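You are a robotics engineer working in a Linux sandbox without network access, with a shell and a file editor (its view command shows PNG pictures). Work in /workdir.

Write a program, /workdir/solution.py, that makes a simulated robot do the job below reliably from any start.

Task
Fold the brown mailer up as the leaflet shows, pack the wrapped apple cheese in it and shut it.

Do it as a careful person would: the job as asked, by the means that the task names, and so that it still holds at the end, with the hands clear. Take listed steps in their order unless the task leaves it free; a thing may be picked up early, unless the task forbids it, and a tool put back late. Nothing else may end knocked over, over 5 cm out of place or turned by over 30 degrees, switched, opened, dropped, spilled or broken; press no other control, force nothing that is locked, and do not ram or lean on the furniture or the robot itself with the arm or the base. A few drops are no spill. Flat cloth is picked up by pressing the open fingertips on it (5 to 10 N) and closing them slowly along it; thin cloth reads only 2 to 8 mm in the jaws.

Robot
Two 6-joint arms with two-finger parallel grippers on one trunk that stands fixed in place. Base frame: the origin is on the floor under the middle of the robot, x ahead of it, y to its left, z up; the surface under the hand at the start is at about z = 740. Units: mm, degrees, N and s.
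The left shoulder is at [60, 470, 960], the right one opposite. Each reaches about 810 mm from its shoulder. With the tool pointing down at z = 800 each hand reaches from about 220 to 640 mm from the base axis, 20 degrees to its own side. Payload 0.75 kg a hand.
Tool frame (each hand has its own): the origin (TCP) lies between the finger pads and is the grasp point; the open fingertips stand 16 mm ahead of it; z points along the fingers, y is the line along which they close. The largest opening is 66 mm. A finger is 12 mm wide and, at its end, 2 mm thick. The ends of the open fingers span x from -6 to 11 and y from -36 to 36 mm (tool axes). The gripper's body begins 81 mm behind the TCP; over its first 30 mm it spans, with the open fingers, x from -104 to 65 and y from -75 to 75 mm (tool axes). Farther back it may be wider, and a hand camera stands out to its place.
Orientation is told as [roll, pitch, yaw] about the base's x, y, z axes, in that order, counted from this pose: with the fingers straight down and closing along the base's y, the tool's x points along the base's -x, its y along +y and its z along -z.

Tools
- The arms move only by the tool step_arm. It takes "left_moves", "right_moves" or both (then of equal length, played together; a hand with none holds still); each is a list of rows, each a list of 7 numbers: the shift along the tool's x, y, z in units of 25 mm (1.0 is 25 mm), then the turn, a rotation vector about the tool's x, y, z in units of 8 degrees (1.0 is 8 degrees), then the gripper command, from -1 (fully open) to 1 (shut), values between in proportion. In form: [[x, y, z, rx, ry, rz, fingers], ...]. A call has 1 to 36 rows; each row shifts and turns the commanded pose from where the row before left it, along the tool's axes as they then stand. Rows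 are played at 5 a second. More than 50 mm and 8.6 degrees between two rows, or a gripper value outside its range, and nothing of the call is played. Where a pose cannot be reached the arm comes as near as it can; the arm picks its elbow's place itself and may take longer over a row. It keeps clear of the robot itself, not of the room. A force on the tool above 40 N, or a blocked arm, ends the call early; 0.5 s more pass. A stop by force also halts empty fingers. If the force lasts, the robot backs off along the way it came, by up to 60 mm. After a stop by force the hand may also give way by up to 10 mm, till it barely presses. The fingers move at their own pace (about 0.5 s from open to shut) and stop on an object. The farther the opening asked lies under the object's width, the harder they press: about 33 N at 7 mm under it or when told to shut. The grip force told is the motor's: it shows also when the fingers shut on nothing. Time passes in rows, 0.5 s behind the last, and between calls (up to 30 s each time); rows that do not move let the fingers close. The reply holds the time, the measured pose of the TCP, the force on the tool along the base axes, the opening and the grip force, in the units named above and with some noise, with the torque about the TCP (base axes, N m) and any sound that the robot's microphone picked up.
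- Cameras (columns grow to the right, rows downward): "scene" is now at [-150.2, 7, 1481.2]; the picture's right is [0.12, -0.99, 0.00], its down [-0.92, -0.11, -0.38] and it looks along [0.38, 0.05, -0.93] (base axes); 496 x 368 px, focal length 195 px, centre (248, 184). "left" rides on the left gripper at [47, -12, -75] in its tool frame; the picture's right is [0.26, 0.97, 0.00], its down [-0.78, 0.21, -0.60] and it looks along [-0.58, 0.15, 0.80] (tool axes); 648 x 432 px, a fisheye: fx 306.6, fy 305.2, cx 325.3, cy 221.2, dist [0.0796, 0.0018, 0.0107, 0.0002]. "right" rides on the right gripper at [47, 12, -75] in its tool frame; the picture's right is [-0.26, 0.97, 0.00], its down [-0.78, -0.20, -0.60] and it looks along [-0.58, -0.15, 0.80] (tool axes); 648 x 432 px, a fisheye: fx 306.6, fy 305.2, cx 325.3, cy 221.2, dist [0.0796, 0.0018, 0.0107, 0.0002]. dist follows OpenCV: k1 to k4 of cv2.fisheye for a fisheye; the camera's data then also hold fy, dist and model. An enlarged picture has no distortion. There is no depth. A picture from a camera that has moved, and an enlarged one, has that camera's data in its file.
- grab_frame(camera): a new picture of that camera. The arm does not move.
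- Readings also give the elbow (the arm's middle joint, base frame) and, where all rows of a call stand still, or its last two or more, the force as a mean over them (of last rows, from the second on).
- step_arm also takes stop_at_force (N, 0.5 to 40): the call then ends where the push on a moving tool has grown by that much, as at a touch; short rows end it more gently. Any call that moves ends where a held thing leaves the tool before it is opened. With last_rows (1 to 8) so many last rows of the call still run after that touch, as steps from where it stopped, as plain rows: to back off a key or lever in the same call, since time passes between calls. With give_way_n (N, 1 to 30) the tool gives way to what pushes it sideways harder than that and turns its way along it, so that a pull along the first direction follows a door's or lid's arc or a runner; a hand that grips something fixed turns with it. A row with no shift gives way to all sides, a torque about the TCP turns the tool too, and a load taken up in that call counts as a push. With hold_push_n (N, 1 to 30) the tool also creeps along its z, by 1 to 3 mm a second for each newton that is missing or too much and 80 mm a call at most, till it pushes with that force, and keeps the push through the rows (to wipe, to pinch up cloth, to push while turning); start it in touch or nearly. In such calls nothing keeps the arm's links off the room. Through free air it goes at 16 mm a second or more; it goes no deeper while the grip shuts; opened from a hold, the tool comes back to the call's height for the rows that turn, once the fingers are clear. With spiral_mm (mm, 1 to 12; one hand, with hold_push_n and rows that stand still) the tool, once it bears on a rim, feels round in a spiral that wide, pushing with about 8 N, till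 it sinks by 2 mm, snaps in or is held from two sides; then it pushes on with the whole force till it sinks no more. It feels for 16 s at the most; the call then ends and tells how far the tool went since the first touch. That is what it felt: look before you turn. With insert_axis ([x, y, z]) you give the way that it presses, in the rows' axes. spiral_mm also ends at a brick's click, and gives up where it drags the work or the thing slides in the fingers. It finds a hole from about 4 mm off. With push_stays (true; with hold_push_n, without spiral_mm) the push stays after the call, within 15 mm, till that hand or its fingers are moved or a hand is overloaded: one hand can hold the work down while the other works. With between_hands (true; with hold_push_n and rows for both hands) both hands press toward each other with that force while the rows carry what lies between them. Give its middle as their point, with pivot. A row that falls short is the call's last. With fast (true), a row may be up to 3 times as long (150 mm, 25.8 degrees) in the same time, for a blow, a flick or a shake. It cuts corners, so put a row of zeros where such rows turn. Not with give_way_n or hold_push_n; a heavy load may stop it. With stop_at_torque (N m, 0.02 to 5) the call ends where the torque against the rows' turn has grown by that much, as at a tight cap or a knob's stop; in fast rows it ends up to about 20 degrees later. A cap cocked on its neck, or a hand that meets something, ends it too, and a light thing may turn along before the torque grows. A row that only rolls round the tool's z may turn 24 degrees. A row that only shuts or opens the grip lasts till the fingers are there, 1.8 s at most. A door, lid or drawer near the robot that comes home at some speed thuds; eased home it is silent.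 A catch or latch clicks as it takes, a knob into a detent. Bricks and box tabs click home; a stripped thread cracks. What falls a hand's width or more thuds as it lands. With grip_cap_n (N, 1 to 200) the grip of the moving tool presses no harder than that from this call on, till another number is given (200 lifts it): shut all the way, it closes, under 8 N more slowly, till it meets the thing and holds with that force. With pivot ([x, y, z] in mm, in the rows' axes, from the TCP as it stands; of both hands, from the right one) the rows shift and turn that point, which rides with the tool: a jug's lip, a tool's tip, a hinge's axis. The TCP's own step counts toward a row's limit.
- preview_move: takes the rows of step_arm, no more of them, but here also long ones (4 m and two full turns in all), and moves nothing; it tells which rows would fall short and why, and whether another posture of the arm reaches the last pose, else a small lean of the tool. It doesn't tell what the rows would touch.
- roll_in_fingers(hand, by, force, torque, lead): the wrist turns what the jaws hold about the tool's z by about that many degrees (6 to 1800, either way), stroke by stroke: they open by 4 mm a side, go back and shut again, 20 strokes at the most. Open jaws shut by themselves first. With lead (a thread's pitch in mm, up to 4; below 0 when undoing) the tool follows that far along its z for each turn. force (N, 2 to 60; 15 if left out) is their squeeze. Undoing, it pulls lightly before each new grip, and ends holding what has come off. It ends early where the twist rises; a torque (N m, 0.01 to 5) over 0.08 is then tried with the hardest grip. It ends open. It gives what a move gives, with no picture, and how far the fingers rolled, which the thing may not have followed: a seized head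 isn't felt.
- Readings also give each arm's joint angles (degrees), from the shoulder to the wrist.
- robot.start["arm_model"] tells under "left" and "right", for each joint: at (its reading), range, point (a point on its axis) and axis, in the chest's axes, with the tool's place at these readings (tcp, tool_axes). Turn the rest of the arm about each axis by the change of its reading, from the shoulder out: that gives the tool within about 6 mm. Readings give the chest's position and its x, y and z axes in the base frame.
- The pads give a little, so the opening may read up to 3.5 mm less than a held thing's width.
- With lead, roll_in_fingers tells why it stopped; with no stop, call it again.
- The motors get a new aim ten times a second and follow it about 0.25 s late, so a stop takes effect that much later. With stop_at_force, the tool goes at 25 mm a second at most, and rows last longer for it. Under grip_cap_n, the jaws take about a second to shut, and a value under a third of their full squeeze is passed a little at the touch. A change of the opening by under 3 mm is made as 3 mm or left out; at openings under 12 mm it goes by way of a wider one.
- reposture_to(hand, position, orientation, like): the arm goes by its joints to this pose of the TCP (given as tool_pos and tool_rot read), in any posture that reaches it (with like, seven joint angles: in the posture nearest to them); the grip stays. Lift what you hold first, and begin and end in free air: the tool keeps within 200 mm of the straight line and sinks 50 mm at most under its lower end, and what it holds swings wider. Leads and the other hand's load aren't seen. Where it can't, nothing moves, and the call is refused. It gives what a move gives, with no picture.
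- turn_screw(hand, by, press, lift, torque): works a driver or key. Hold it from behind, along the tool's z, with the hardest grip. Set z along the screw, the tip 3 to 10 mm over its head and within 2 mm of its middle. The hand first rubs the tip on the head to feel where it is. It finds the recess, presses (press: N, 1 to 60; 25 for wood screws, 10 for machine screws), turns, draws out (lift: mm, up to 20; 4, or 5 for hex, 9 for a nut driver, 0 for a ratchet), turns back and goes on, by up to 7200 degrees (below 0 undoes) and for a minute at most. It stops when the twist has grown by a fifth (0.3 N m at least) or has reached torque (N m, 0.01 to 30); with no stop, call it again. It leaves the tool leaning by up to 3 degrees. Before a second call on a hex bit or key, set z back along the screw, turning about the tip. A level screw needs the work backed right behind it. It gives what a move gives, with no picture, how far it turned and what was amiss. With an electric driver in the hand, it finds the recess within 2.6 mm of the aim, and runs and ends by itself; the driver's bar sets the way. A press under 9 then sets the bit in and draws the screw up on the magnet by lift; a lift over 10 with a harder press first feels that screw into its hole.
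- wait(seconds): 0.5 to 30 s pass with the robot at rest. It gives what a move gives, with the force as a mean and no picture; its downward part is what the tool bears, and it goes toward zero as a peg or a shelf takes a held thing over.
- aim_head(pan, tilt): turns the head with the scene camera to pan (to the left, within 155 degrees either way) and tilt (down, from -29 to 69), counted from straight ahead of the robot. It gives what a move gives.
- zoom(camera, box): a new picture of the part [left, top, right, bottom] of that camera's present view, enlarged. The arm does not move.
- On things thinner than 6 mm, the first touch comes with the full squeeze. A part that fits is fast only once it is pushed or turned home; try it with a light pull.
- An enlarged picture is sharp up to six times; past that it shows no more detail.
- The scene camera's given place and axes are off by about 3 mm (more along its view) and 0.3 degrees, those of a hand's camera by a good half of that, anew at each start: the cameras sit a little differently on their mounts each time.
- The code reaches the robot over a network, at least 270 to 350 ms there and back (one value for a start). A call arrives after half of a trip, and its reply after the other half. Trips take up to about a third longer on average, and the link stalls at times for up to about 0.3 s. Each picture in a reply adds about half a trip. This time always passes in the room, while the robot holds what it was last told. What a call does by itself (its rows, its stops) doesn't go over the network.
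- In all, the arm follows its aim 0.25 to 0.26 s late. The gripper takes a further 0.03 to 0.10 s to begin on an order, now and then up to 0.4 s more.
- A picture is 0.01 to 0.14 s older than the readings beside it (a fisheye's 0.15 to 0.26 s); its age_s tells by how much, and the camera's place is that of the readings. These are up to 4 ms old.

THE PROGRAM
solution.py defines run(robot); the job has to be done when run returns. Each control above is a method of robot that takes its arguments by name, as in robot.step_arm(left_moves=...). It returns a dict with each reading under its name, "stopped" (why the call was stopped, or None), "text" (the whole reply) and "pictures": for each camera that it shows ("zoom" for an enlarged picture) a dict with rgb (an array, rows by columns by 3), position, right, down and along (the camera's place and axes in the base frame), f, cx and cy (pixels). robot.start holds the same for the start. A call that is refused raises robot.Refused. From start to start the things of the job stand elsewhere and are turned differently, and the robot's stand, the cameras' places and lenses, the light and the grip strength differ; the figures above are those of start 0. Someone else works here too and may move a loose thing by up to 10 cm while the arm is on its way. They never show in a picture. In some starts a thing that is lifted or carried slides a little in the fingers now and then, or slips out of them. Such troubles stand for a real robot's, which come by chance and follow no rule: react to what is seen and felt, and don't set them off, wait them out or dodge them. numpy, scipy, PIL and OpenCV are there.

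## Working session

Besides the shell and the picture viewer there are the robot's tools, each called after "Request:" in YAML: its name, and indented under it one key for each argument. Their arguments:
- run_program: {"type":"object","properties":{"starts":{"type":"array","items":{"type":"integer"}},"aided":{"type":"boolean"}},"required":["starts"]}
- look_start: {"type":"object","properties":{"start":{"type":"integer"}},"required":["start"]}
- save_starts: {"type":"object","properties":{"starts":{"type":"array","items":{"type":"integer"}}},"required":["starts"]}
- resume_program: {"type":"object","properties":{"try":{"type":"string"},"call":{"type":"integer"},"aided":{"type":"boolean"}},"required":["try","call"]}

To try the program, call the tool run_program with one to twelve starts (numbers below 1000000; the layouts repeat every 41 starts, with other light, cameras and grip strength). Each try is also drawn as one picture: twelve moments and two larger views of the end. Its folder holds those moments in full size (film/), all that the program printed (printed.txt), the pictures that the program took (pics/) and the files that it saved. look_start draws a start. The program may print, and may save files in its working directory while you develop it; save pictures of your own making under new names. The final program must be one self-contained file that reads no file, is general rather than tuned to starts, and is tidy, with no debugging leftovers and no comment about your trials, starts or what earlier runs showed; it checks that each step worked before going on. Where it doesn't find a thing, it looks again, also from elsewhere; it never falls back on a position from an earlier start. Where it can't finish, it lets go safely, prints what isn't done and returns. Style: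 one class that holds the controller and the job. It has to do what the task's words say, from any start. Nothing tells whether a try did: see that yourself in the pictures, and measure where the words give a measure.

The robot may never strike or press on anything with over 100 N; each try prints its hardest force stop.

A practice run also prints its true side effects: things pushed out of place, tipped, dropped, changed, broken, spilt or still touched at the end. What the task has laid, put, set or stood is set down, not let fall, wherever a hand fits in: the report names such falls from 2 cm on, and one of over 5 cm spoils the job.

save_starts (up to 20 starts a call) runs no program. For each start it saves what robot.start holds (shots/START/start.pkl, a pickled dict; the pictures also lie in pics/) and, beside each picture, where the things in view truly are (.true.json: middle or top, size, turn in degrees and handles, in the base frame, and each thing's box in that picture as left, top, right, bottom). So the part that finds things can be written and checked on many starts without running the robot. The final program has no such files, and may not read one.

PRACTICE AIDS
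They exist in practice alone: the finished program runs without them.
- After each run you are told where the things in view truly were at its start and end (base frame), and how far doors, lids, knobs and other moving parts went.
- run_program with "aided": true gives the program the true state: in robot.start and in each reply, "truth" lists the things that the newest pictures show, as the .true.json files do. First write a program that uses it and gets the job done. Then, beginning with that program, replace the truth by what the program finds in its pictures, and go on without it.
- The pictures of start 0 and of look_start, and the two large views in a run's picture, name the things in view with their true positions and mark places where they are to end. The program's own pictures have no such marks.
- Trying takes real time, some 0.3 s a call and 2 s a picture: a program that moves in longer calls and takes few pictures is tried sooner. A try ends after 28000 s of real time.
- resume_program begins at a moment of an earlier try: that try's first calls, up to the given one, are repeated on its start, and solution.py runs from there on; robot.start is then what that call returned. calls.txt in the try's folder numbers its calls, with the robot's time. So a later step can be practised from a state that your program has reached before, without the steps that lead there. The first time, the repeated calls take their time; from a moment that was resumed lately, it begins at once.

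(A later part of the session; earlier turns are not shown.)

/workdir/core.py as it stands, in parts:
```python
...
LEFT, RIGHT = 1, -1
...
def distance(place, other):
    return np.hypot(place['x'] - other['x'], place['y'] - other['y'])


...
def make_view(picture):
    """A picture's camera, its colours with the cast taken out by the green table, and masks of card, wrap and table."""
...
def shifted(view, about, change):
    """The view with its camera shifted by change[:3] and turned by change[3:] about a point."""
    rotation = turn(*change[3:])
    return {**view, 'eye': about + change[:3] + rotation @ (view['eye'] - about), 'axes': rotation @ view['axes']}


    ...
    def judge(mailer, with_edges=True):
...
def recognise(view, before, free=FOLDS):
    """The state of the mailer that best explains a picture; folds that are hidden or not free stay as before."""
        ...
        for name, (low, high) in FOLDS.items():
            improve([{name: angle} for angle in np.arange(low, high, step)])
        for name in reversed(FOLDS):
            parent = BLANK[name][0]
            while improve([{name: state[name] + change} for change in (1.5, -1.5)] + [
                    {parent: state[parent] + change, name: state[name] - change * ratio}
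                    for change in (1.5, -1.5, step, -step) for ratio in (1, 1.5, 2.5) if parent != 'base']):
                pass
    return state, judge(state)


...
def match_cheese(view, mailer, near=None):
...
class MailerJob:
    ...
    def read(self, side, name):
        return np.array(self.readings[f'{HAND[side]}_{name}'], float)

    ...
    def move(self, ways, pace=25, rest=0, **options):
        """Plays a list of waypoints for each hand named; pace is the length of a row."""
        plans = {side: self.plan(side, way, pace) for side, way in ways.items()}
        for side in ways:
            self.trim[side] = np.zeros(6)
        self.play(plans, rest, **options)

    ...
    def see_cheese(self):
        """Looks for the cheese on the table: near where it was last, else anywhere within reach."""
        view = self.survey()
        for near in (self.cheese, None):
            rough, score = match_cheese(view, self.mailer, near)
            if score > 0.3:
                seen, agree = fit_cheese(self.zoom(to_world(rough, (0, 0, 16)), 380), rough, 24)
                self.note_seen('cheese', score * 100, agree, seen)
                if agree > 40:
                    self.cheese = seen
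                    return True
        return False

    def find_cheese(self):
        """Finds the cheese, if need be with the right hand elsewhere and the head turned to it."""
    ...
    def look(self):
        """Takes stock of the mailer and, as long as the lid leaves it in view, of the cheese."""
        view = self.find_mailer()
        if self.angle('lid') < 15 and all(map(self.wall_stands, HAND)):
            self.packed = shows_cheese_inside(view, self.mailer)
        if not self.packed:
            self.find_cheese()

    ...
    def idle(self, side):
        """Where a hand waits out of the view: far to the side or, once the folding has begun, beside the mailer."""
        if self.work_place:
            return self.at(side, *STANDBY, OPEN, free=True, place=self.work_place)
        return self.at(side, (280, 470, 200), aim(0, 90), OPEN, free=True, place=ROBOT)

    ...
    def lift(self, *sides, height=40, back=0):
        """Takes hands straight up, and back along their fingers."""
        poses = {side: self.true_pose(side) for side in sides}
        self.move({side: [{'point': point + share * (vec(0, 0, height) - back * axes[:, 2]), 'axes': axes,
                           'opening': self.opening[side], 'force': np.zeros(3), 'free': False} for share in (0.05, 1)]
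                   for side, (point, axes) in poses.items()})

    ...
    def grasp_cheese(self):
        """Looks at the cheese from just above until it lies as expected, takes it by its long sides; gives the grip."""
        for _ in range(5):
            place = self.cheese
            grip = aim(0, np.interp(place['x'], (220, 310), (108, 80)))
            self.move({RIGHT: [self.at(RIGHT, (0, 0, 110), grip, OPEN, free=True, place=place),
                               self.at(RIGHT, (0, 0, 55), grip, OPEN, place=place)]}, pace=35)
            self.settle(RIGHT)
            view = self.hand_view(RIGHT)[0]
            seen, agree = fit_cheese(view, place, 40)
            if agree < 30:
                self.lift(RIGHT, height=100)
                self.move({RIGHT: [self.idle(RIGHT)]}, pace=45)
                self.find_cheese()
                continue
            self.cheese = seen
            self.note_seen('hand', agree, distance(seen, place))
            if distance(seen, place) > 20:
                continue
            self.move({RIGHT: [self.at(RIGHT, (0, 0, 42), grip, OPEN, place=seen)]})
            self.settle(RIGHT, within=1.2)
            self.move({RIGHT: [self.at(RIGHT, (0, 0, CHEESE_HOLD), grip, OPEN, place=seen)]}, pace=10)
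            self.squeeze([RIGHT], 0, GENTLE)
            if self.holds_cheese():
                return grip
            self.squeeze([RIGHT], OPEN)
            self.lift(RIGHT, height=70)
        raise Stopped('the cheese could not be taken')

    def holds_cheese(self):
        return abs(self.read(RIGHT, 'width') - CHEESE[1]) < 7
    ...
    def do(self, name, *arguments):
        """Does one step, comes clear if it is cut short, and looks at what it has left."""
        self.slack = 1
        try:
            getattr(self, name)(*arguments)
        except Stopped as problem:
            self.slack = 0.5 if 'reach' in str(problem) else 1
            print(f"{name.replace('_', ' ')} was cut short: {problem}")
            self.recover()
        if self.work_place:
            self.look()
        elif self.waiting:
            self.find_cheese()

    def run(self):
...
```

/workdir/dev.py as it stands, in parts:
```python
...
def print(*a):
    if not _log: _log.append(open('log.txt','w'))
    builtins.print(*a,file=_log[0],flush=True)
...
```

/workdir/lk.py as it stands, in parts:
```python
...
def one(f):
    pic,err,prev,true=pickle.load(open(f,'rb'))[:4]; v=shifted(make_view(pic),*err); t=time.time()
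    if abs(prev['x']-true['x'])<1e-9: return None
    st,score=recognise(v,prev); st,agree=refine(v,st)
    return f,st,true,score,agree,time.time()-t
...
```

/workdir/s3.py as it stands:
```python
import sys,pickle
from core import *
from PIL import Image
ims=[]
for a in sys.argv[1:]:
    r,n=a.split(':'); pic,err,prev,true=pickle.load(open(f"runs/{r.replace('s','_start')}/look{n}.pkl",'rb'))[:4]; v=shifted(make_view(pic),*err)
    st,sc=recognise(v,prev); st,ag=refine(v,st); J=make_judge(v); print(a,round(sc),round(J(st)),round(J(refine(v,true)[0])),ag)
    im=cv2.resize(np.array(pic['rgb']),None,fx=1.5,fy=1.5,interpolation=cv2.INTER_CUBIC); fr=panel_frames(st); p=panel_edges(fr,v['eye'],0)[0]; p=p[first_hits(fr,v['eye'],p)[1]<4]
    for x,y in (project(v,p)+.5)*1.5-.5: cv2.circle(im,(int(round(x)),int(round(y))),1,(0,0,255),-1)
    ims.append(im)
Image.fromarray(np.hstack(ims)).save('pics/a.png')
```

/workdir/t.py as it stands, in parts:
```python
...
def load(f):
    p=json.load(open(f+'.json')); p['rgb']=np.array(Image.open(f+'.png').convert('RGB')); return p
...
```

Request:
run_program:
  starts: [12,29]
  aided: true

```text
start 12: the program ran to its end; ended at 146 s after 114 calls; force stops 0; side effects: none; picture: runs/066_start12/film.png
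truly, at the start (base frame, mm): brown mailer middle [252.0, 242.0, 741.0], turned -106.0 degrees; wrapped apple cheese middle [256.0, -131.0, 756.0], turned -86.0 degrees; brown mailer inside top [256.0, 241.0, 743.0], turned -106.0 degrees; brown mailer right back ear middle [306.0, 98.0, 741.0], turned to 0.0 degrees (shut 90.0, open 0.0); brown mailer right inner wall middle [196.0, 51.0, 741.0], turned to 0.0 degrees (shut 90.0, open 0.0); brown mailer right wall top middle [206.0, 84.0, 741.0], turned to 0.0 degrees (shut 90.0, open 0.0); brown mailer right outer wall middle [215.0, 117.0, 741.0], turned to 0.0 degrees (shut 90.0, open 0.0); brown mailer right lid wing middle [399.0, 84.0, 741.0], turned to 0.0 degrees (shut 90.0, open 0.0); brown mailer back wall middle [341.0, 216.0, 741.0], turned to -0.0 degrees (shut 90.0, open 0.0); brown mailer lid middle [429.0, 190.0, 741.0], turned to 0.0 degrees (shut 90.0, open 0.0); brown mailer left wall top middle [298.0, 400.0, 741.0], turned to 0.0 degrees (shut 90.0, open 0.0); brown mailer left outer wall middle [288.0, 366.0, 741.0], turned to 0.0 degrees (shut 90.0, open 0.0); brown mailer left inner wall middle [308.0, 433.0, 741.0], turned to 0.0 degrees (shut 90.0, open 0.0); brown mailer front wall middle [163.0, 268.0, 741.0], turned to 0.0 degrees (shut 90.0, open 0.0); brown mailer left front ear middle [198.0, 385.0, 741.0], turned to -0.0 degrees (shut 90.0, open 0.0); brown mailer tuck flap middle [513.0, 165.0, 741.0], turned to 0.0 degrees (shut 90.0, open 0.0)
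truly, at the end (base frame, mm): brown mailer middle [303.0, 42.0, 742.0], turned -91.0 degrees; wrapped apple cheese middle [585.0, -307.0, 756.0], turned -90.0 degrees; brown mailer inside top [307.0, 42.0, 743.0], turned -91.0 degrees; brown mailer left inner wall middle [306.0, 242.0, 742.0], turned to 0.0 degrees (shut 90.0, open 0.0); brown mailer right inner wall middle [300.0, -157.0, 742.0], turned to 0.0 degrees (shut 90.0, open 0.0); brown mailer left wall top middle [306.0, 207.0, 742.0], turned to 0.1 degrees (shut 90.0, open 0.0); brown mailer right wall top middle [301.0, -122.0, 742.0], turned to 0.2 degrees (shut 90.0, open 0.0); brown mailer left outer wall middle [305.0, 172.0, 742.0], turned to -0.0 degrees (shut 90.0, open 0.0); brown mailer right outer wall middle [301.0, -88.0, 742.0], turned to -0.0 degrees (shut 90.0, open 0.0); brown mailer left front ear middle [213.0, 166.0, 742.0], turned to 0.0 degrees (shut 90.0, open 0.0); brown mailer left back ear middle [397.0, 163.0, 742.0], turned to 0.1 degrees (shut 90.0, open 0.0); brown mailer right front ear middle [210.0, -79.0, 742.0], turned to 0.0 degrees (shut 90.0, open 0.0); brown mailer right back ear middle [393.0, -81.0, 742.0], turned to 0.0 degrees (shut 90.0, open 0.0); brown mailer left lid wing middle [490.0, 150.0, 742.0], turned to 0.1 degrees (shut 90.0, open 0.0); brown mailer right lid wing middle [487.0, -71.0, 742.0], turned to 0.1 degrees (shut 90.0, open 0.0); brown mailer front wall middle [210.0, 44.0, 742.0], turned to 0.0 degrees (shut 90.0, open 0.0)
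truly, parts that move: brown mailer right back ear turns from 90 (shut) to 0 (open) degrees: 0 at the start, 0 to 0.1 on the way, 0 at the end; brown mailer right inner wall turns from 90 (shut) to 0 (open) degrees: 0 at the start, 0 to 0 on the way, 0 at the end; brown mailer right wall top turns from 90 (shut) to 0 (open) degrees: 0 at the start, 0 to 0.2 on the way, 0.2 at the end; brown mailer right outer wall turns from 90 (shut) to 0 (open) degrees: 0 at the start, 0 to 0 on the way, -0 at the end; brown mailer right lid wing turns from 90 (shut) to 0 (open) degrees: 0 at the start, 0 to 0.1 on the way, 0.1 at the end; brown mailer back wall turns from 90 (shut) to 0 (open) degrees: -0 at the start, -0 to -0 on the way, -0 at the end; brown mailer lid turns from 90 (shut) to 0 (open) degrees: 0 at the start, 0 to 0 on the way, 0 at the end; brown mailer left wall top turns from 90 (shut) to 0 (open) degrees: 0 at the start, 0 to 0.1 on the way, 0.1 at the end

start 29: the program ran to its end; ended at 151 s after 119 calls; force stops 0; side effects: none; picture: runs/066_start29/film.png
truly, at the start (base frame, mm): brown mailer middle [410.0, 317.0, 741.0], turned -55.0 degrees; wrapped apple cheese middle [360.0, -72.0, 756.0], turned -91.0 degrees; brown mailer inside top [413.0, 319.0, 743.0], turned -55.0 degrees; brown mailer left front ear middle [265.0, 366.0, 741.0], turned to -0.0 degrees (shut 90.0, open 0.0); brown mailer left wall top middle [316.0, 453.0, 741.0], turned to 0.0 degrees (shut 90.0, open 0.0); brown mailer left outer wall middle [336.0, 424.0, 741.0], turned to 0.0 degrees (shut 90.0, open 0.0); brown mailer left inner wall middle [297.0, 481.0, 741.0], turned to 0.0 degrees (shut 90.0, open 0.0); brown mailer right front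 ear middle [404.0, 164.0, 741.0], turned to -0.0 degrees (shut 90.0, open 0.0); brown mailer left back ear middle [416.0, 470.0, 741.0], turned to 0.0 degrees (shut 90.0, open 0.0); brown mailer front wall middle [333.0, 265.0, 741.0], turned to 0.0 degrees (shut 90.0, open 0.0); brown mailer back wall middle [486.0, 370.0, 741.0], turned to -0.0 degrees (shut 90.0, open 0.0); brown mailer right wall top middle [503.0, 181.0, 741.0], turned to 0.0 degrees (shut 90.0, open 0.0); brown mailer right outer wall middle [483.0, 210.0, 741.0], turned to 0.0 degrees (shut 90.0, open 0.0); brown mailer right inner wall middle [523.0, 153.0, 741.0], turned to 0.0 degrees (shut 90.0, open 0.0); brown mailer left lid wing middle [500.0, 513.0, 741.0], turned to 0.0 degrees (shut 90.0, open 0.0); brown mailer lid middle [562.0, 422.0, 741.0], turned to 0.0 degrees (shut 90.0, open 0.0)
truly, at the end (base frame, mm): brown mailer middle [313.0, 36.0, 742.0], turned -89.0 degrees; wrapped apple cheese middle [591.0, -247.0, 756.0], turned -89.0 degrees; brown mailer inside top [317.0, 36.0, 743.0], turned -89.0 degrees; brown mailer right inner wall middle [317.0, -163.0, 742.0], turned to 0.0 degrees (shut 90.0, open 0.0); brown mailer left inner wall middle [309.0, 235.0, 742.0], turned to 0.0 degrees (shut 90.0, open 0.0); brown mailer right wall top middle [316.0, -129.0, 742.0], turned to 0.1 degrees (shut 90.0, open 0.0); brown mailer left wall top middle [309.0, 201.0, 742.0], turned to 0.1 degrees (shut 90.0, open 0.0); brown mailer right outer wall middle [315.0, -94.0, 742.0], turned to -0.0 degrees (shut 90.0, open 0.0); brown mailer left outer wall middle [310.0, 166.0, 742.0], turned to -0.0 degrees (shut 90.0, open 0.0); brown mailer left front ear middle [218.0, 156.0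, 742.0], turned to 0.0 degrees (shut 90.0, open 0.0); brown mailer right back ear middle [407.0, -85.0, 742.0], turned to 0.1 degrees (shut 90.0, open 0.0); brown mailer right front ear middle [223.0, -89.0, 742.0], turned to 0.0 degrees (shut 90.0, open 0.0); brown mailer left back ear middle [402.0, 160.0, 742.0], turned to 0.0 degrees (shut 90.0, open 0.0); brown mailer right lid wing middle [500.0, -71.0, 742.0], turned to 0.1 degrees (shut 90.0, open 0.0); brown mailer left lid wing middle [496.0, 150.0, 742.0], turned to 0.1 degrees (shut 90.0, open 0.0); brown mailer front wall middle [220.0, 34.0, 742.0], turned to 0.0 degrees (shut 90.0, open 0.0)
truly, parts that move: brown mailer left front ear turns from 90 (shut) to 0 (open) degrees: -0 at the start, -0 to -0 on the way, 0 at the end; brown mailer left wall top turns from 90 (shut) to 0 (open) degrees: 0 at the start, 0 to 0.1 on the way, 0.1 at the end; brown mailer left outer wall turns from 90 (shut) to 0 (open) degrees: 0 at the start, 0 to 0 on the way, -0 at the end; brown mailer left inner wall turns from 90 (shut) to 0 (open) degrees: 0 at the start, 0 to 0 on the way, 0 at the end; brown mailer right front ear turns from 90 (shut) to 0 (open) degrees: -0 at the start, -0 to -0 on the way, 0 at the end; brown mailer left back ear turns from 90 (shut) to 0 (open) degrees: 0 at the start, 0 to 0.1 on the way, 0 at the end; brown mailer front wall turns from 90 (shut) to 0 (open) degrees: 0 at the start, 0 to 0 on the way, 0 at the end; brown mailer back wall turns from 90 (shut) to 0 (open) degrees: -0 at the start, -0 to -0 on the way, -0 at the end
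```

```bash
cd /workdir && sh v.sh - 120 | cut -c1-600
```

```text
#### runs/066_start12
get_ready: cheese 73.2 86 254.9, -137.0, 3.5; #11 252,235,-16
clear_cheese: sight right True [-8.8 5.8 2.3] [ 0.4 -0.2 0. 1.4 -3. -2.1 -2. -6.4 -1.7 1. 0.1 0.1]; seen hand 84 3.8; cheese 63.5 114 585.7, -314.9, -0.1; #29 252,235,-16
place_blank: sight left True [ 1.1 1.4 -1.1] [-0.2 0.6 -0.5 0.2 2.5 0.2 4.6 -4.1 0.4 -0.7 -0.5 -0.1]; cheese 37.9 38 501.4, -399.7, -0.2; cheese 47.4 51 742.7, 15.1, -88.2; #87 303,36,-1
calibrate:  | , in do; super().do(name,*a); s.snap(name); File "/workdir/core.py", line 1543, in do; self.look(); File "/workdir/core.py", line 814, in look; view = self.find_mailer(); File "/workdir/harness.py", line 64, in find_mailer; try: return super().find_mailer(*a); File "/workdir/core.py", line 805, in find_mailer; seen, agreement = refine(view, recognise(view, start, free)); File "/workdir/core.py", line 442, in refine; names, frames = list(mailer), panel_frames(mailer); File "/workdir/core.py", line 201, in panel_frames; axes.append(turn(0, 0, mailer[heading])); TypeError: tuple ind
#### runs/066_start29
get_ready: cheese 85.5 104 352.5, -73.8, -1.1; #11 402,314,35
clear_cheese: sight right True [-12.1 4.6 3. ] [ 0.9 -0.3 0. 0.4 -2.1 1.1 -4.9 -6.3 -1.5 1.1 0.3 0. ]; seen hand 53 2.6; cheese 75.8 103 582.7, -248.2, 0.4; #34 402,314,35
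place_blank: sight left True [-8. -2.6 2.7] [ 0.5 -0.5 0.4 -0.5 0.1 2.2 -6. -0.8 0.4 0.8 0.1 -0.2]; cheese 30.4 25 488.0, -341.9, -0.3; cheese 43.7 54 778.0, -57.8, 86.0; #92 305,34,1
calibrate:  | MISREAD 119 {x: 313>305}; , in do; super().do(name,*a); s.snap(name); File "/workdir/core.py", line 1543, in do; self.look(); File "/workdir/core.py", line 814, in look; view = self.find_mailer(); File "/workdir/harness.py", line 64, in find_mailer; try: return super().find_mailer(*a); File "/workdir/core.py", line 805, in find_mailer; seen, agreement = refine(view, recognise(view, start, free)); File "/workdir/core.py", line 442, in refine; names, frames = list(mailer), panel_frames(mailer); File "/workdir/core.py", line 201, in panel_frames; axes.append(turn(0, 0, mailer[headin
```

```bash
cd /workdir && grep -h '^cheese' runs/0[3-6]*/log.txt | awk '{printf "%d/%d ", $2,$3}' | fold -w 200; echo; python3 - <<'E'
import pickle,json
from core import *
out=[]
for n in range(41):
    st=pickle.load(open(f'shots/{n}/start.pkl','rb')); th={t['name']:t for t in json.load(open(f'shots/{n}/pics/000_scene.true.json'))['things']}
    if 'brown mailer' not in th or 'wrapped apple cheese' not in th: continue
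    v=make_view(st['pictures']['scene']); P=lambda t:{'x':t['centre'][0],'y':t['centre'][1],'heading':t['yaw']+90}
    r,s=match_cheese(v,P(th['brown mailer'])); out.append(f"{s:.2f}{'' if distance(r,P(th['wrapped apple cheese']))<25 else 'X'}")
print(*out)
E
```

```text
81/105 73/102 73/86 65/116 85/103 79/103 82/102 73/101 67/74 73/85 65/117 87/102 77/103 
0.84 0.89 0.71 0.87 0.87 0.85 0.88 0.83 0.89 0.74 0.84 0.81 0.72 0.88 0.81 0.82 0.84 0.89 0.80 0.88 0.80 0.79 0.86 0.83 0.69 0.78 0.82 0.85 0.85 0.84 0.88 0.92 0.83 0.85 0.83 0.87 0.83 0.87 0.87 0.78 0.81
```

```bash
cd /workdir && python3 - <<'E'
s=open('core.py').read()
def rep(a,b,n=1):
    global s
    assert s.count(a)==n,(s.count(a),a)
    s=s.replace(a,b)
rep("            if score > 0.3:\n","            if score > 0.5:\n")
rep("                if agree > 40:\n","                if agree > 56:\n")
rep("""        elif self.waiting:
            self.find_cheese()
""","")
rep("""        self.lift(RIGHT, height=70)
        self.move({RIGHT: [self.idle(RIGHT)]}, pace=45)
""","""        self.lift(RIGHT, height=70)
        self.move({RIGHT: [self.idle(RIGHT)]}, pace=45)
        self.find_cheese()
""")
rep("    return state, judge(state)\n","    return state\n")
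open('core.py','w').write(s)
for f in('lk.py','s3.py'):
    t=open(f).read().replace("st,score=recognise(v,prev);","st=recognise(v,prev); score=0;").replace("st,sc=recognise(v,prev);","st=recognise(v,prev); sc=0;"); open(f,'w').write(t)
E
cat > chk.py <<'E'
"""offline check that look() runs on a saved picture"""
import pickle,sys,harness,dry
from harness import *
pic,err,prev,true=pickle.load(open('runs/062_start0/look456.pkl','rb'))
d=dry.Dry(0); d.mailer=prev; d.zoom=lambda *a:shifted(make_view(pic),*err); d.look(); print(d.packed,{k:round(v) for k,v in d.mailer.items()})
E
OMP_NUM_THREADS=1 python3 chk.py
```

```text
   saw 0 {front: 88, back: 88, Lfront ear: 90, Lback ear: 90, Louter: 89, Ltop: 76, Linner: 103, Rfront ear: 90, Rback ear: 89, Router: 89, Rtop: 80, Rinner: 99, x: 399, y: 11}
True {'front': 88, 'back': 88, 'lid': -1, 'tuck': -2, 'left front ear': 90, 'left back ear': 90, 'left outer': 89, 'left top': 76, 'left inner': 103, 'left wing': 1, 'right front ear': 90, 'right back ear': 89, 'right outer': 89, 'right top': 80, 'right inner': 99, 'right wing': 0, 'x': 399, 'y': 11, 'heading': -2}
```

Request:
run_program:
  starts: [12,29]
  aided: true

```text
start 12: the program ran to its end; ended at 1425 s after 731 calls; force stops 4, the hardest at 44 N; side effects: none; picture: runs/067_start12/film.png
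truly, at the start (base frame, mm): brown mailer middle [252.0, 242.0, 741.0], turned -106.0 degrees; wrapped apple cheese middle [256.0, -131.0, 756.0], turned -86.0 degrees; brown mailer inside top [256.0, 241.0, 743.0], turned -106.0 degrees; brown mailer right back ear middle [306.0, 98.0, 741.0], turned to 0.0 degrees (shut 90.0, open 0.0); brown mailer right inner wall middle [196.0, 51.0, 741.0], turned to 0.0 degrees (shut 90.0, open 0.0); brown mailer right wall top middle [206.0, 84.0, 741.0], turned to 0.0 degrees (shut 90.0, open 0.0); brown mailer right outer wall middle [215.0, 117.0, 741.0], turned to 0.0 degrees (shut 90.0, open 0.0); brown mailer right lid wing middle [399.0, 84.0, 741.0], turned to 0.0 degrees (shut 90.0, open 0.0); brown mailer back wall middle [341.0, 216.0, 741.0], turned to -0.0 degrees (shut 90.0, open 0.0); brown mailer lid middle [429.0, 190.0, 741.0], turned to 0.0 degrees (shut 90.0, open 0.0); brown mailer left wall top middle [298.0, 400.0, 741.0], turned to 0.0 degrees (shut 90.0, open 0.0); brown mailer left outer wall middle [288.0, 366.0, 741.0], turned to 0.0 degrees (shut 90.0, open 0.0); brown mailer left inner wall middle [308.0, 433.0, 741.0], turned to 0.0 degrees (shut 90.0, open 0.0); brown mailer front wall middle [163.0, 268.0, 741.0], turned to 0.0 degrees (shut 90.0, open 0.0); brown mailer left front ear middle [198.0, 385.0, 741.0], turned to -0.0 degrees (shut 90.0, open 0.0); brown mailer tuck flap middle [513.0, 165.0, 741.0], turned to 0.0 degrees (shut 90.0, open 0.0)
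truly, at the end (base frame, mm): brown mailer middle [437.0, 13.0, 741.0], turned -97.0 degrees; wrapped apple cheese middle [443.0, 32.0, 759.0], turned -8.0 degrees; brown mailer inside top [441.0, 13.0, 743.0], turned -97.0 degrees; brown mailer left lid wing middle [471.0, 111.0, 853.0], turned to 53.3 degrees (shut 90.0, open 0.0); brown mailer left wall top middle [448.0, 108.0, 804.0], turned to 92.6 degrees (shut 90.0, open 0.0); brown mailer left front ear middle [415.0, 112.0, 771.0], turned to 89.5 degrees (shut 90.0, open 0.0); brown mailer right lid wing middle [446.0, -89.0, 853.0], turned to 53.7 degrees (shut 90.0, open 0.0); brown mailer left outer wall middle [449.0, 111.0, 773.0], turned to 89.6 degrees (shut 90.0, open 0.0); brown mailer left inner wall middle [448.0, 104.0, 773.0], turned to 86.7 degrees (shut 90.0, open 0.0); brown mailer right wall top middle [426.0, -81.0, 804.0], turned to 94.6 degrees (shut 90.0, open 0.0); brown mailer left back ear middle [483.0, 104.0, 772.0], turned to 89.5 degrees (shut 90.0, open 0.0); brown mailer right outer wall middle [425.0, -84.0, 773.0], turned to 89.6 degrees (shut 90.0, open 0.0); brown mailer right inner wall middle [426.0, -77.0, 773.0], turned to 84.8 degrees (shut 90.0, open 0.0); brown mailer right front ear middle [392.0, -77.0, 771.0], turned to 89.5 degrees (shut 90.0, open 0.0); brown mailer tuck flap middle [427.0, 15.0, 923.0], turned to 49.8 degrees (shut 90.0, open 0.0); brown mailer front wall middle [376.0, 21.0, 773.0], turned to 90.5 degrees (shut 90.0, open 0.0)
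truly, parts that move: brown mailer right back ear turns from 90 (shut) to 0 (open) degrees: 0 at the start, -58.3 to 155.4 on the way, 89.5 at the end; brown mailer right inner wall turns from 90 (shut) to 0 (open) degrees: 0 at the start, 0 to 110.1 on the way, 84.8 at the end; brown mailer right wall top turns from 90 (shut) to 0 (open) degrees: 0 at the start, -2.5 to 95 on the way, 94.6 at the end; brown mailer right outer wall turns from 90 (shut) to 0 (open) degrees: 0 at the start, -0.1 to 90.5 on the way, 89.6 at the end; brown mailer right lid wing turns from 90 (shut) to 0 (open) degrees: 0 at the start, -0.3 to 93.9 on the way, 53.7 at the end; brown mailer back wall turns from 90 (shut) to 0 (open) degrees: -0 at the start, -0 to 156 on the way, 89.1 at the end; brown mailer lid turns from 90 (shut) to 0 (open) degrees: 0 at the start, -8.2 to 57.5 on the way, 23.6 at the end; brown mailer left wall top turns from 90 (shut) to 0 (open) degrees: 0 at the start, -0.9 to 97.7 on the way, 92.6 at the end

start 29: the program ran to its end; ended at 1078 s after 551 calls; force stops 0; side effects: none; picture: runs/067_start29/film.png
truly, at the start (base frame, mm): brown mailer middle [410.0, 317.0, 741.0], turned -55.0 degrees; wrapped apple cheese middle [360.0, -72.0, 756.0], turned -91.0 degrees; brown mailer inside top [413.0, 319.0, 743.0], turned -55.0 degrees; brown mailer left front ear middle [265.0, 366.0, 741.0], turned to -0.0 degrees (shut 90.0, open 0.0); brown mailer left wall top middle [316.0, 453.0, 741.0], turned to 0.0 degrees (shut 90.0, open 0.0); brown mailer left outer wall middle [336.0, 424.0, 741.0], turned to 0.0 degrees (shut 90.0, open 0.0); brown mailer left inner wall middle [297.0, 481.0, 741.0], turned to 0.0 degrees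 (shut 90.0, open 0.0); brown mailer right front ear middle [404.0, 164.0, 741.0], turned to -0.0 degrees (shut 90.0, open 0.0); brown mailer left back ear middle [416.0, 470.0, 741.0], turned to 0.0 degrees (shut 90.0, open 0.0); brown mailer front wall middle [333.0, 265.0, 741.0], turned to 0.0 degrees (shut 90.0, open 0.0); brown mailer back wall middle [486.0, 370.0, 741.0], turned to -0.0 degrees (shut 90.0, open 0.0); brown mailer right wall top middle [503.0, 181.0, 741.0], turned to 0.0 degrees (shut 90.0, open 0.0); brown mailer right outer wall middle [483.0, 210.0, 741.0], turned to 0.0 degrees (shut 90.0, open 0.0); brown mailer right inner wall middle [523.0, 153.0, 741.0], turned to 0.0 degrees (shut 90.0, open 0.0); brown mailer left lid wing middle [500.0, 513.0, 741.0], turned to 0.0 degrees (shut 90.0, open 0.0); brown mailer lid middle [562.0, 422.0, 741.0], turned to 0.0 degrees (shut 90.0, open 0.0)
truly, at the end (base frame, mm): brown mailer middle [393.0, 18.0, 741.0], turned -91.0 degrees; wrapped apple cheese middle [395.0, 20.0, 759.0], turned 0.0 degrees; brown mailer inside top [397.0, 18.0, 743.0], turned -91.0 degrees; brown mailer left lid wing middle [461.0, 127.0, 865.0], turned to 0.1 degrees (shut 90.0, open 0.0); brown mailer left wall top middle [395.0, 114.0, 805.0], turned to 80.9 degrees (shut 90.0, open 0.0); brown mailer left outer wall middle [395.0, 117.0, 773.0], turned to 89.6 degrees (shut 90.0, open 0.0); brown mailer left inner wall middle [395.0, 110.0, 775.0], turned to 98.4 degrees (shut 90.0, open 0.0); brown mailer left front ear middle [360.0, 114.0, 772.0], turned to 89.5 degrees (shut 90.0, open 0.0); brown mailer right lid wing middle [456.0, -93.0, 865.0], turned to 0.8 degrees (shut 90.0, open 0.0); brown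 mailer left back ear middle [429.0, 113.0, 772.0], turned to 89.5 degrees (shut 90.0, open 0.0); brown mailer right wall top middle [391.0, -77.0, 805.0], turned to 81.0 degrees (shut 90.0, open 0.0); brown mailer right outer wall middle [391.0, -80.0, 773.0], turned to 89.6 degrees (shut 90.0, open 0.0); brown mailer right back ear middle [425.0, -77.0, 772.0], turned to 89.5 degrees (shut 90.0, open 0.0); brown mailer right inner wall middle [391.0, -73.0, 775.0], turned to 98.3 degrees (shut 90.0, open 0.0); brown mailer right front ear middle [356.0, -76.0, 772.0], turned to 89.5 degrees (shut 90.0, open 0.0); brown mailer lid middle [458.0, 17.0, 864.0], turned to -1.5 degrees (shut 90.0, open 0.0)
truly, parts that move: brown mailer left front ear turns from 90 (shut) to 0 (open) degrees: -0 at the start, -62.9 to 146.5 on the way, 89.5 at the end; brown mailer left wall top turns from 90 (shut) to 0 (open) degrees: 0 at the start, -0.4 to 105.4 on the way, 80.9 at the end; brown mailer left outer wall turns from 90 (shut) to 0 (open) degrees: 0 at the start, -0.8 to 90.3 on the way, 89.6 at the end; brown mailer left inner wall turns from 90 (shut) to 0 (open) degrees: 0 at the start, 0 to 109.1 on the way, 98.4 at the end; brown mailer right front ear turns from 90 (shut) to 0 (open) degrees: -0 at the start, -62.9 to 153 on the way, 89.5 at the end; brown mailer left back ear turns from 90 (shut) to 0 (open) degrees: 0 at the start, -57.1 to 155.1 on the way, 89.5 at the end; brown mailer front wall turns from 90 (shut) to 0 (open) degrees: 0 at the start, 0 to 156.2 on the way, 89 at the end; brown mailer back wall turns from 90 (shut) to 0 (open) degrees: -0 at the start, -0 to 155.6 on the way, 88.8 at the end
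```

```bash
cd /workdir; sh v.sh - 130 | cut -c1-420
```

```text
#### runs/067_start12
get_ready: cheese 73.1 86 255.0, -137.0, 3.5; #9 252,235,-16
clear_cheese: sight right True [-8.3 5.9 3.7] [ 0.4 -0.3 -0. 1.5 -2.9 -2. -1.9 -6.1 -1.4 0.9 0.1 0. ]; seen hand 100 5.0; cheese 66.2 113 586.5, -313.6, 0.3; #27 252,235,-16
place_blank: sight left True [ 0.7 1. -1.5] [-0.1 0.6 -0.5 0.2 2.4 0.2 4.4 -4.3 0.3 -0.7 -0.6 -0.1]; #81 305,37,-2
calibrate:  | #111 304,38,-2
crease_inner_wall R: Rin=15 | #126 304,38,-2
crease_inner_wall L: Lin=18 | #141 303,40,-2
crease_back_ear: LbE=16 | #159 302,40,-2
raise_back_wall: LbE=2 b=42 | MISREAD 181 {left back ear: 2>17}; #184 304,41,-2
shift_mailer: ! 196 stopped in row 3 (left hand): FORCE at 40 N; shift mailer : stopped in row 3 (left hand): FORCE at 40 N;  | MISREAD 212 {left back ear: 2>17}; #215 316,38,-2
shift_mailer:  | MISREAD 230 {left back ear: 2>17}; #233 399,3,0
crease_front_wall: f=16 | MISREAD 247 {left back ear: 2>16}; #250 398,4,-1
overbend_front_wall: f=94 LfE=-36 RfE=-36 | MISREAD 275 {left back ear: 2>16}; #278 401,6,-1
overbend_back_wall: LbE=-32 b=95 RbE=-32 | #303 401,8,0
fold_ears L: LbE=89 b=85 f=83 LfE=86 | #346 402,10,0
fold_ears R: RfE=85 RbE=91 | #395 403,8,-1
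fold_side_wall R: Rin=19 Rtop=47 Rout=32 | ! 442 [heard: click, click]; Rin=99 f=88 RfE=90 Rtop=80 Rout=90 | MISREAD 447 {right top: 80>72}; #450 402,9,-1
fold_side_wall L: Ltop=54 Lout=29 | MISREAD 483 {right top: 81>72}; ! 506 [heard: click, click]; Lin=98 b=89 LfE=90 Ltop=81 Lout=90 | MISREAD 511 {right top: 81>72}; #514 404,9,-2
pack_cheese: seen hand 66 5.9;  | MISREAD 533 {right top: 81>73}; #534 399,8,-2
fold_wings: RW=86 lid=31 LW=86 | MISREAD 548 {right top: 81>73, right wing: 86>97}; #549 397,15,-2
crease_tuck: lid=40 tuck=47 | MISREAD 557 {lid: 40>63, tuck: 47>98, right top: 81>73, right wing: 87>96}; #558 399,16,-3
shut_lid: Rin=85 Rtop=94 RW=52 lid=16 LW=61 | MISREAD 571 {tuck: 44>17, left top: 81>73, left wing: 61>53, right top: 94>66, right inner: 85>104, y: 31>23}; #572 427,23,-16
shift_mailer: ! 573 stopped in row 14 (left hand): FORCE at 40 N; shift mailer : stopped in row 14 (left hand): FORCE at 40 N; Lin=92 Ltop=87 RW=46 lid=26 LW=80 | MISREAD 586 {tuck: 50>20, left top: 87>76, left inner: 92>100, right top: 95>66, right inner: 85>
shift_mailer: ! 594 stopped in row 13 (right hand): FORCE at 44 N; shift mailer : stopped in row 13 (right hand): FORCE at 44 N; RW=52 lid=21 LW=58 | MISREAD 607 {front: 91>53, tuck: 50>14, left inner: 91>100, left wing: 58>48, right top: 94>64, right inner: 8
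shift_mailer: ! 615 stopped in row 15 (right hand): FORCE at 43 N; shift mailer : stopped in row 15 (right hand): FORCE at 43 N; Lin=85 Ltop=94 LW=54 | MISREAD 628 {front: 90>99, lid: 24>32, tuck: 50>16, left top: 94>82, left inner: 85>100, right top: 94>87, r
shift_mailer:  | MISREAD 646 {lid: 24>31, tuck: 49>17, left top: 93>82, left inner: 86>100, right top: 95>80, right inner: 85>100}; #647 433,-2,-7
shift_mailer: RW=48 | MISREAD 668 {left top: 93>82, left inner: 87>98, right top: 94>80, right inner: 85>100}; #669 434,-3,-8
shift_mailer: shift mailer : the box is not held; RW=54 | MISREAD 704 {left top: 93>82, left inner: 87>98, right top: 94>80, right inner: 85>100}; #705 445,-12,-8
shift_mailer:  | MISREAD 719 {left top: 93>82, left inner: 87>98, right top: 95>79, right inner: 85>97}; #720 437,7,-7
 Not done: shift mailer and all that follows it (it failed again and again).;
#### runs/067_start29
get_ready: cheese 87.2 103 352.4, -73.7, -1.2; #9 402,314,35
clear_cheese: sight right True [-11.6 4.3 3.6] [ 0.9 -0.3 -0. 0.3 -2. 1.1 -4.7 -6.1 -1.4 1.1 0.2 -0. ]; seen hand 66 3.0; cheese 77.5 103 583.4, -244.6, 0.1; #31 402,314,35
place_blank: sight left True [-7.7 -2.3 2.2] [ 0.5 -0.5 0.4 -0.5 0. 2.1 -5.7 -0.7 0.3 0.8 0.1 -0.1]; #89 306,34,2
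calibrate:  | MISREAD 116 {x: 314>306}; #119 306,34,2
crease_inner_wall R: Rin=21 | MISREAD 134 {x: 315>307}; #137 307,36,2
crease_inner_wall L: Lin=21 | MISREAD 152 {x: 314>307}; #155 307,36,2
crease_back_ear: LbE=21 | MISREAD 169 {x: 313>305}; #172 305,37,2
raise_back_wall: LbE=2 b=43 | MISREAD 192 {left back ear: 2>20, x: 315>307}; #195 306,39,1
shift_mailer: b=39 | MISREAD 214 {left back ear: 2>20, x: 398>389}; #217 389,3,1
crease_front_wall: f=16 | MISREAD 230 {left back ear: 2>20, x: 401>392}; #233 392,2,0
overbend_front_wall: f=93 LfE=-35 RfE=-35 | MISREAD 259 {left back ear: 2>19, x: 404>396}; #262 396,4,0
overbend_back_wall: LbE=-31 b=94 RbE=-31 | MISREAD 286 {x: 404>396}; #289 396,5,0
fold_ears L: LbE=90 b=83 f=85 LfE=85 | MISREAD 329 {x: 405>396}; #332 396,7,0
fold_ears R: Rin=17 f=80 RfE=89 RbE=91 | MISREAD 370 {right back ear: 91>102, x: 408>400}; cheese 70.0 92 510.7, -249.3, -11.2; #373 400,7,0
clear_cheese: seen hand 67 3.0;  | MISREAD 391 {right back ear: 91>102, x: 407>399}; #394 399,7,0
fold_side_wall R: Rtop=61 Rout=31 | MISREAD 425 {right back ear: 91>102, x: 408>400}; ! 443 [heard: click, click]; Rin=98 b=88 f=88 Rtop=81 Rout=90 | MISREAD 448 {right top: 81>72, x: 405>397}; #451 397,12,0
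fold_side_wall L: Lin=16 Ltop=59 Lout=31 | MISREAD 480 {right top: 81>72, x: 406>397}; ! 500 [heard: click, click]; Lin=98 LfE=90 Ltop=81 Lout=90 | MISREAD 507 {right top: 81>72, x: 400>392}; #510 392,16,0
pack_cheese: seen hand 91 2.5;  | MISREAD 527 {right top: 81>72, x: 393>385}; Not done: pack cheese and all that follows it (the cheese was not found).;
```

```bash
cd /workdir && export OMP_NUM_THREADS=1; python3 s3.py 067s12:557 067s12:571; grep -n -A12 '>> shift_mailer' runs/067_start12/log.txt | head -14 | cut -c1-140; sed -n 190,197p runs/067_start12/calls.txt | cut -c1-200
```

```text
067s12:557 0 1630 1646 0.9041095890410958
067s12:571 0 2290 2406 0.7774193548387097
51:>> shift_mailer
52-   ! 196 stopped in row 3 (left hand): the force on the tool passed its limit at 40 N (the readings are from after the stop); the command
53-shift mailer was cut short: stopped in row 3 (left hand): the force on the tool passed its limit at 40 N (the readings are from after the
54-   ang 212 {Rinner: 16, back: 42, Linner: 18, Lback ear: 2} [317.0, 44.0, 742.0] -2.0 0
55-   MISREAD 212 {'left back ear': '2>17'}
56-== shift_mailer: call 215 t 360.0 316.0 37.6 -2.0
57:>> shift_mailer
58-226 l tip [ 42.6 112.2   5.1] err [-0.5  0.1  0. ] F [-10.1   5.9  16.9] w 0.2 [ 42.6 112.2   5.1] 0.1
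59-226 r tip [ 44.9 143.7   1.7] err [-3.   3.3 -0.4] F [-10.6  -2.5  16.9] w 0.0 [ 44.9 143.7   1.7] 21.0
60-227 l tip [84.6 94.6  5. ] err [-0.3 -0.1 -0.1] F [-9.5  7.6 16.5] w 0.2 [84.6 94.6  5. ] 1.0
61-227 r tip [ 92.8 162.    2.1] err [-1.4  2.2  0.4] F [-10.3  -2.5  14.2] w 0.0 [ 92.8 162.    2.1] 20.7
62-   ang 230 {Rinner: 16, back: 39, Linner: 18, Lback ear: 2} [400.0, 9.0, 742.0] 0.0 0
63-   MISREAD 230 {'left back ear': '2>17'}
64-== shift_mailer: call 233 t 391.8 398.8 3.1 0.0
190 324.7 s step_arm
191 325.8 s step_arm
192 326.8 s step_arm
193 327.8 s step_arm
194 329.1 s step_arm
195 330.1 s step_arm
196 331.5 s step_arm
197 332.5 s reposture_to
```

View /workdir/pics/a.png

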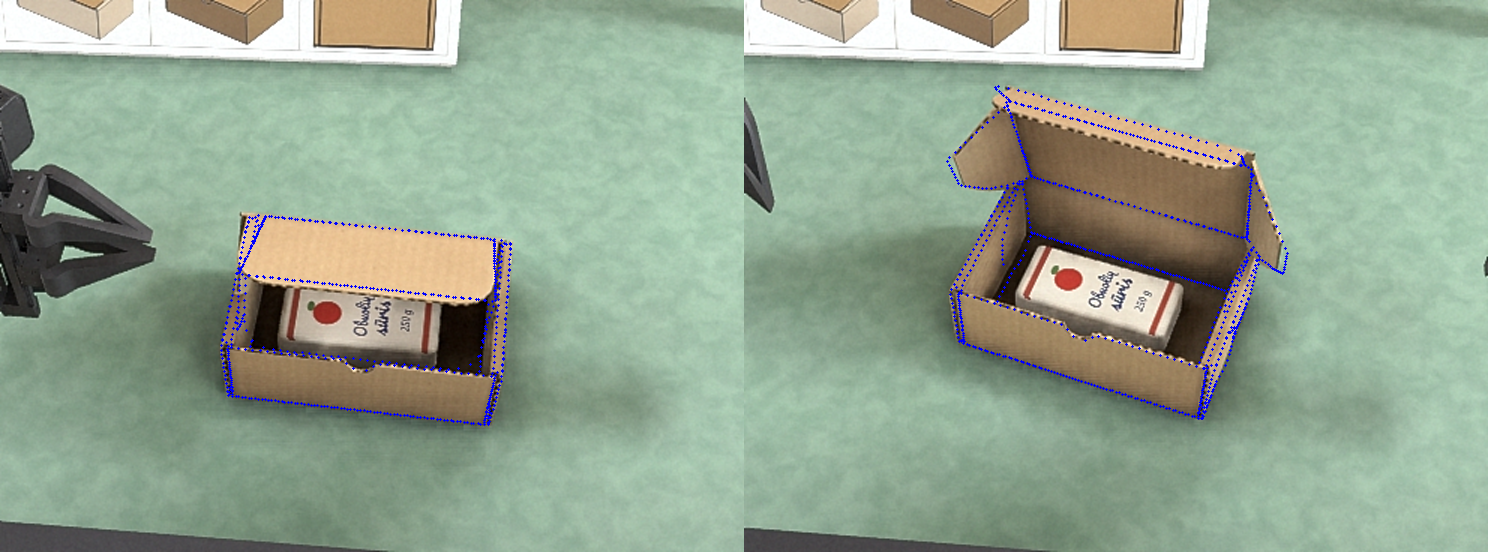

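```bash
cd /workdir && for f in runs/05[8-9]*/log.txt runs/06*/log.txt; do awk -v f=$f '/^>>/{s=$2} s~/shift_mailer|place_blank/ && / tip /{for(i=1;i<=NF;i++) if($i=="F"){t=$0; sub(/.*F \[/,"",t); sub(/\].*/,"",t); split(t,a," "); if(a[3]>m[s $2]) m[s $2]=a[3]}} s~/shift_mailer|place_blank/ && /passed its limit at 40 N \(the r.*the command/{c++} END{printf "%s P:%d/%d S:%d/%d%s | ", substr(f,6,length(f)-13), m["place_blankl"],m["place_blankr"],m["shift_mailerl"],m["shift_mailerr"], c?" STOP":""}' $f; done | sed 's/_start/s/g'; echo; grep -A14 '>> shift_mailer' runs/067_start29/log.txt | grep tip | head -4 | cut -c1-100
```

```text
058s0 P:0/0 S:0/0 | 058s14 P:0/0 S:0/0 | 058s29 P:0/0 S:0/0 | 058s7 P:0/0 S:0/0 | 059s0 P:0/0 S:0/0 | 059s12 P:0/0 S:0/0 | 059s29 P:0/0 S:0/0 | 060s0 P:0/0 S:0/0 | 060s12 P:0/0 S:0/0 | 060s29 P:0/0 S:0/0 | 061s0 P:0/0 S:0/0 | 061s12 P:0/0 S:0/0 | 061s29 P:0/0 S:0/0 | 061s7 P:0/0 S:0/0 | 062s0 P:15/6 S:16/14 | 062s12 P:17/14 S:21/19 | 062s29 P:18/5 S:17/15 | 063s29 P:0/0 S:0/0 | 064s0 P:0/0 S:0/0 | 065s0 P:0/0 S:0/0 | 066s12 P:16/14 S:0/0 | 066s29 P:16/6 S:0/0 | 067s12 P:16/14 S:16/16 STOP | 067s29 P:16/5 S:14/13 | 
210 l tip [ 45.2 109.5   4.3] err [-0.6 -1.6  0.2] F [-8.6  5.7 14. ] w 0.0 [ 45.2 109.5   4.3] 22.4
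210 r tip [ 37.5 151.5   4.2] err [-1.6  1.9 -0. ] F [-7.8 -1.9 13.4] w 0.0 [ 37.5 151.5   4.2] 25.8
211 l tip [89.3 89.7  4.4] err [-0.7 -1.1  0.1] F [-8.4  6.4 14.3] w 0.0 [89.3 89.7  4.4] 22.6
211 r tip [ 80.7 173.2   4.1] err [-0.1  0.6 -0.1] F [-8.  -0.1 12.5] w 0.0 [ 80.7 173.2   4.1] 26.4
```

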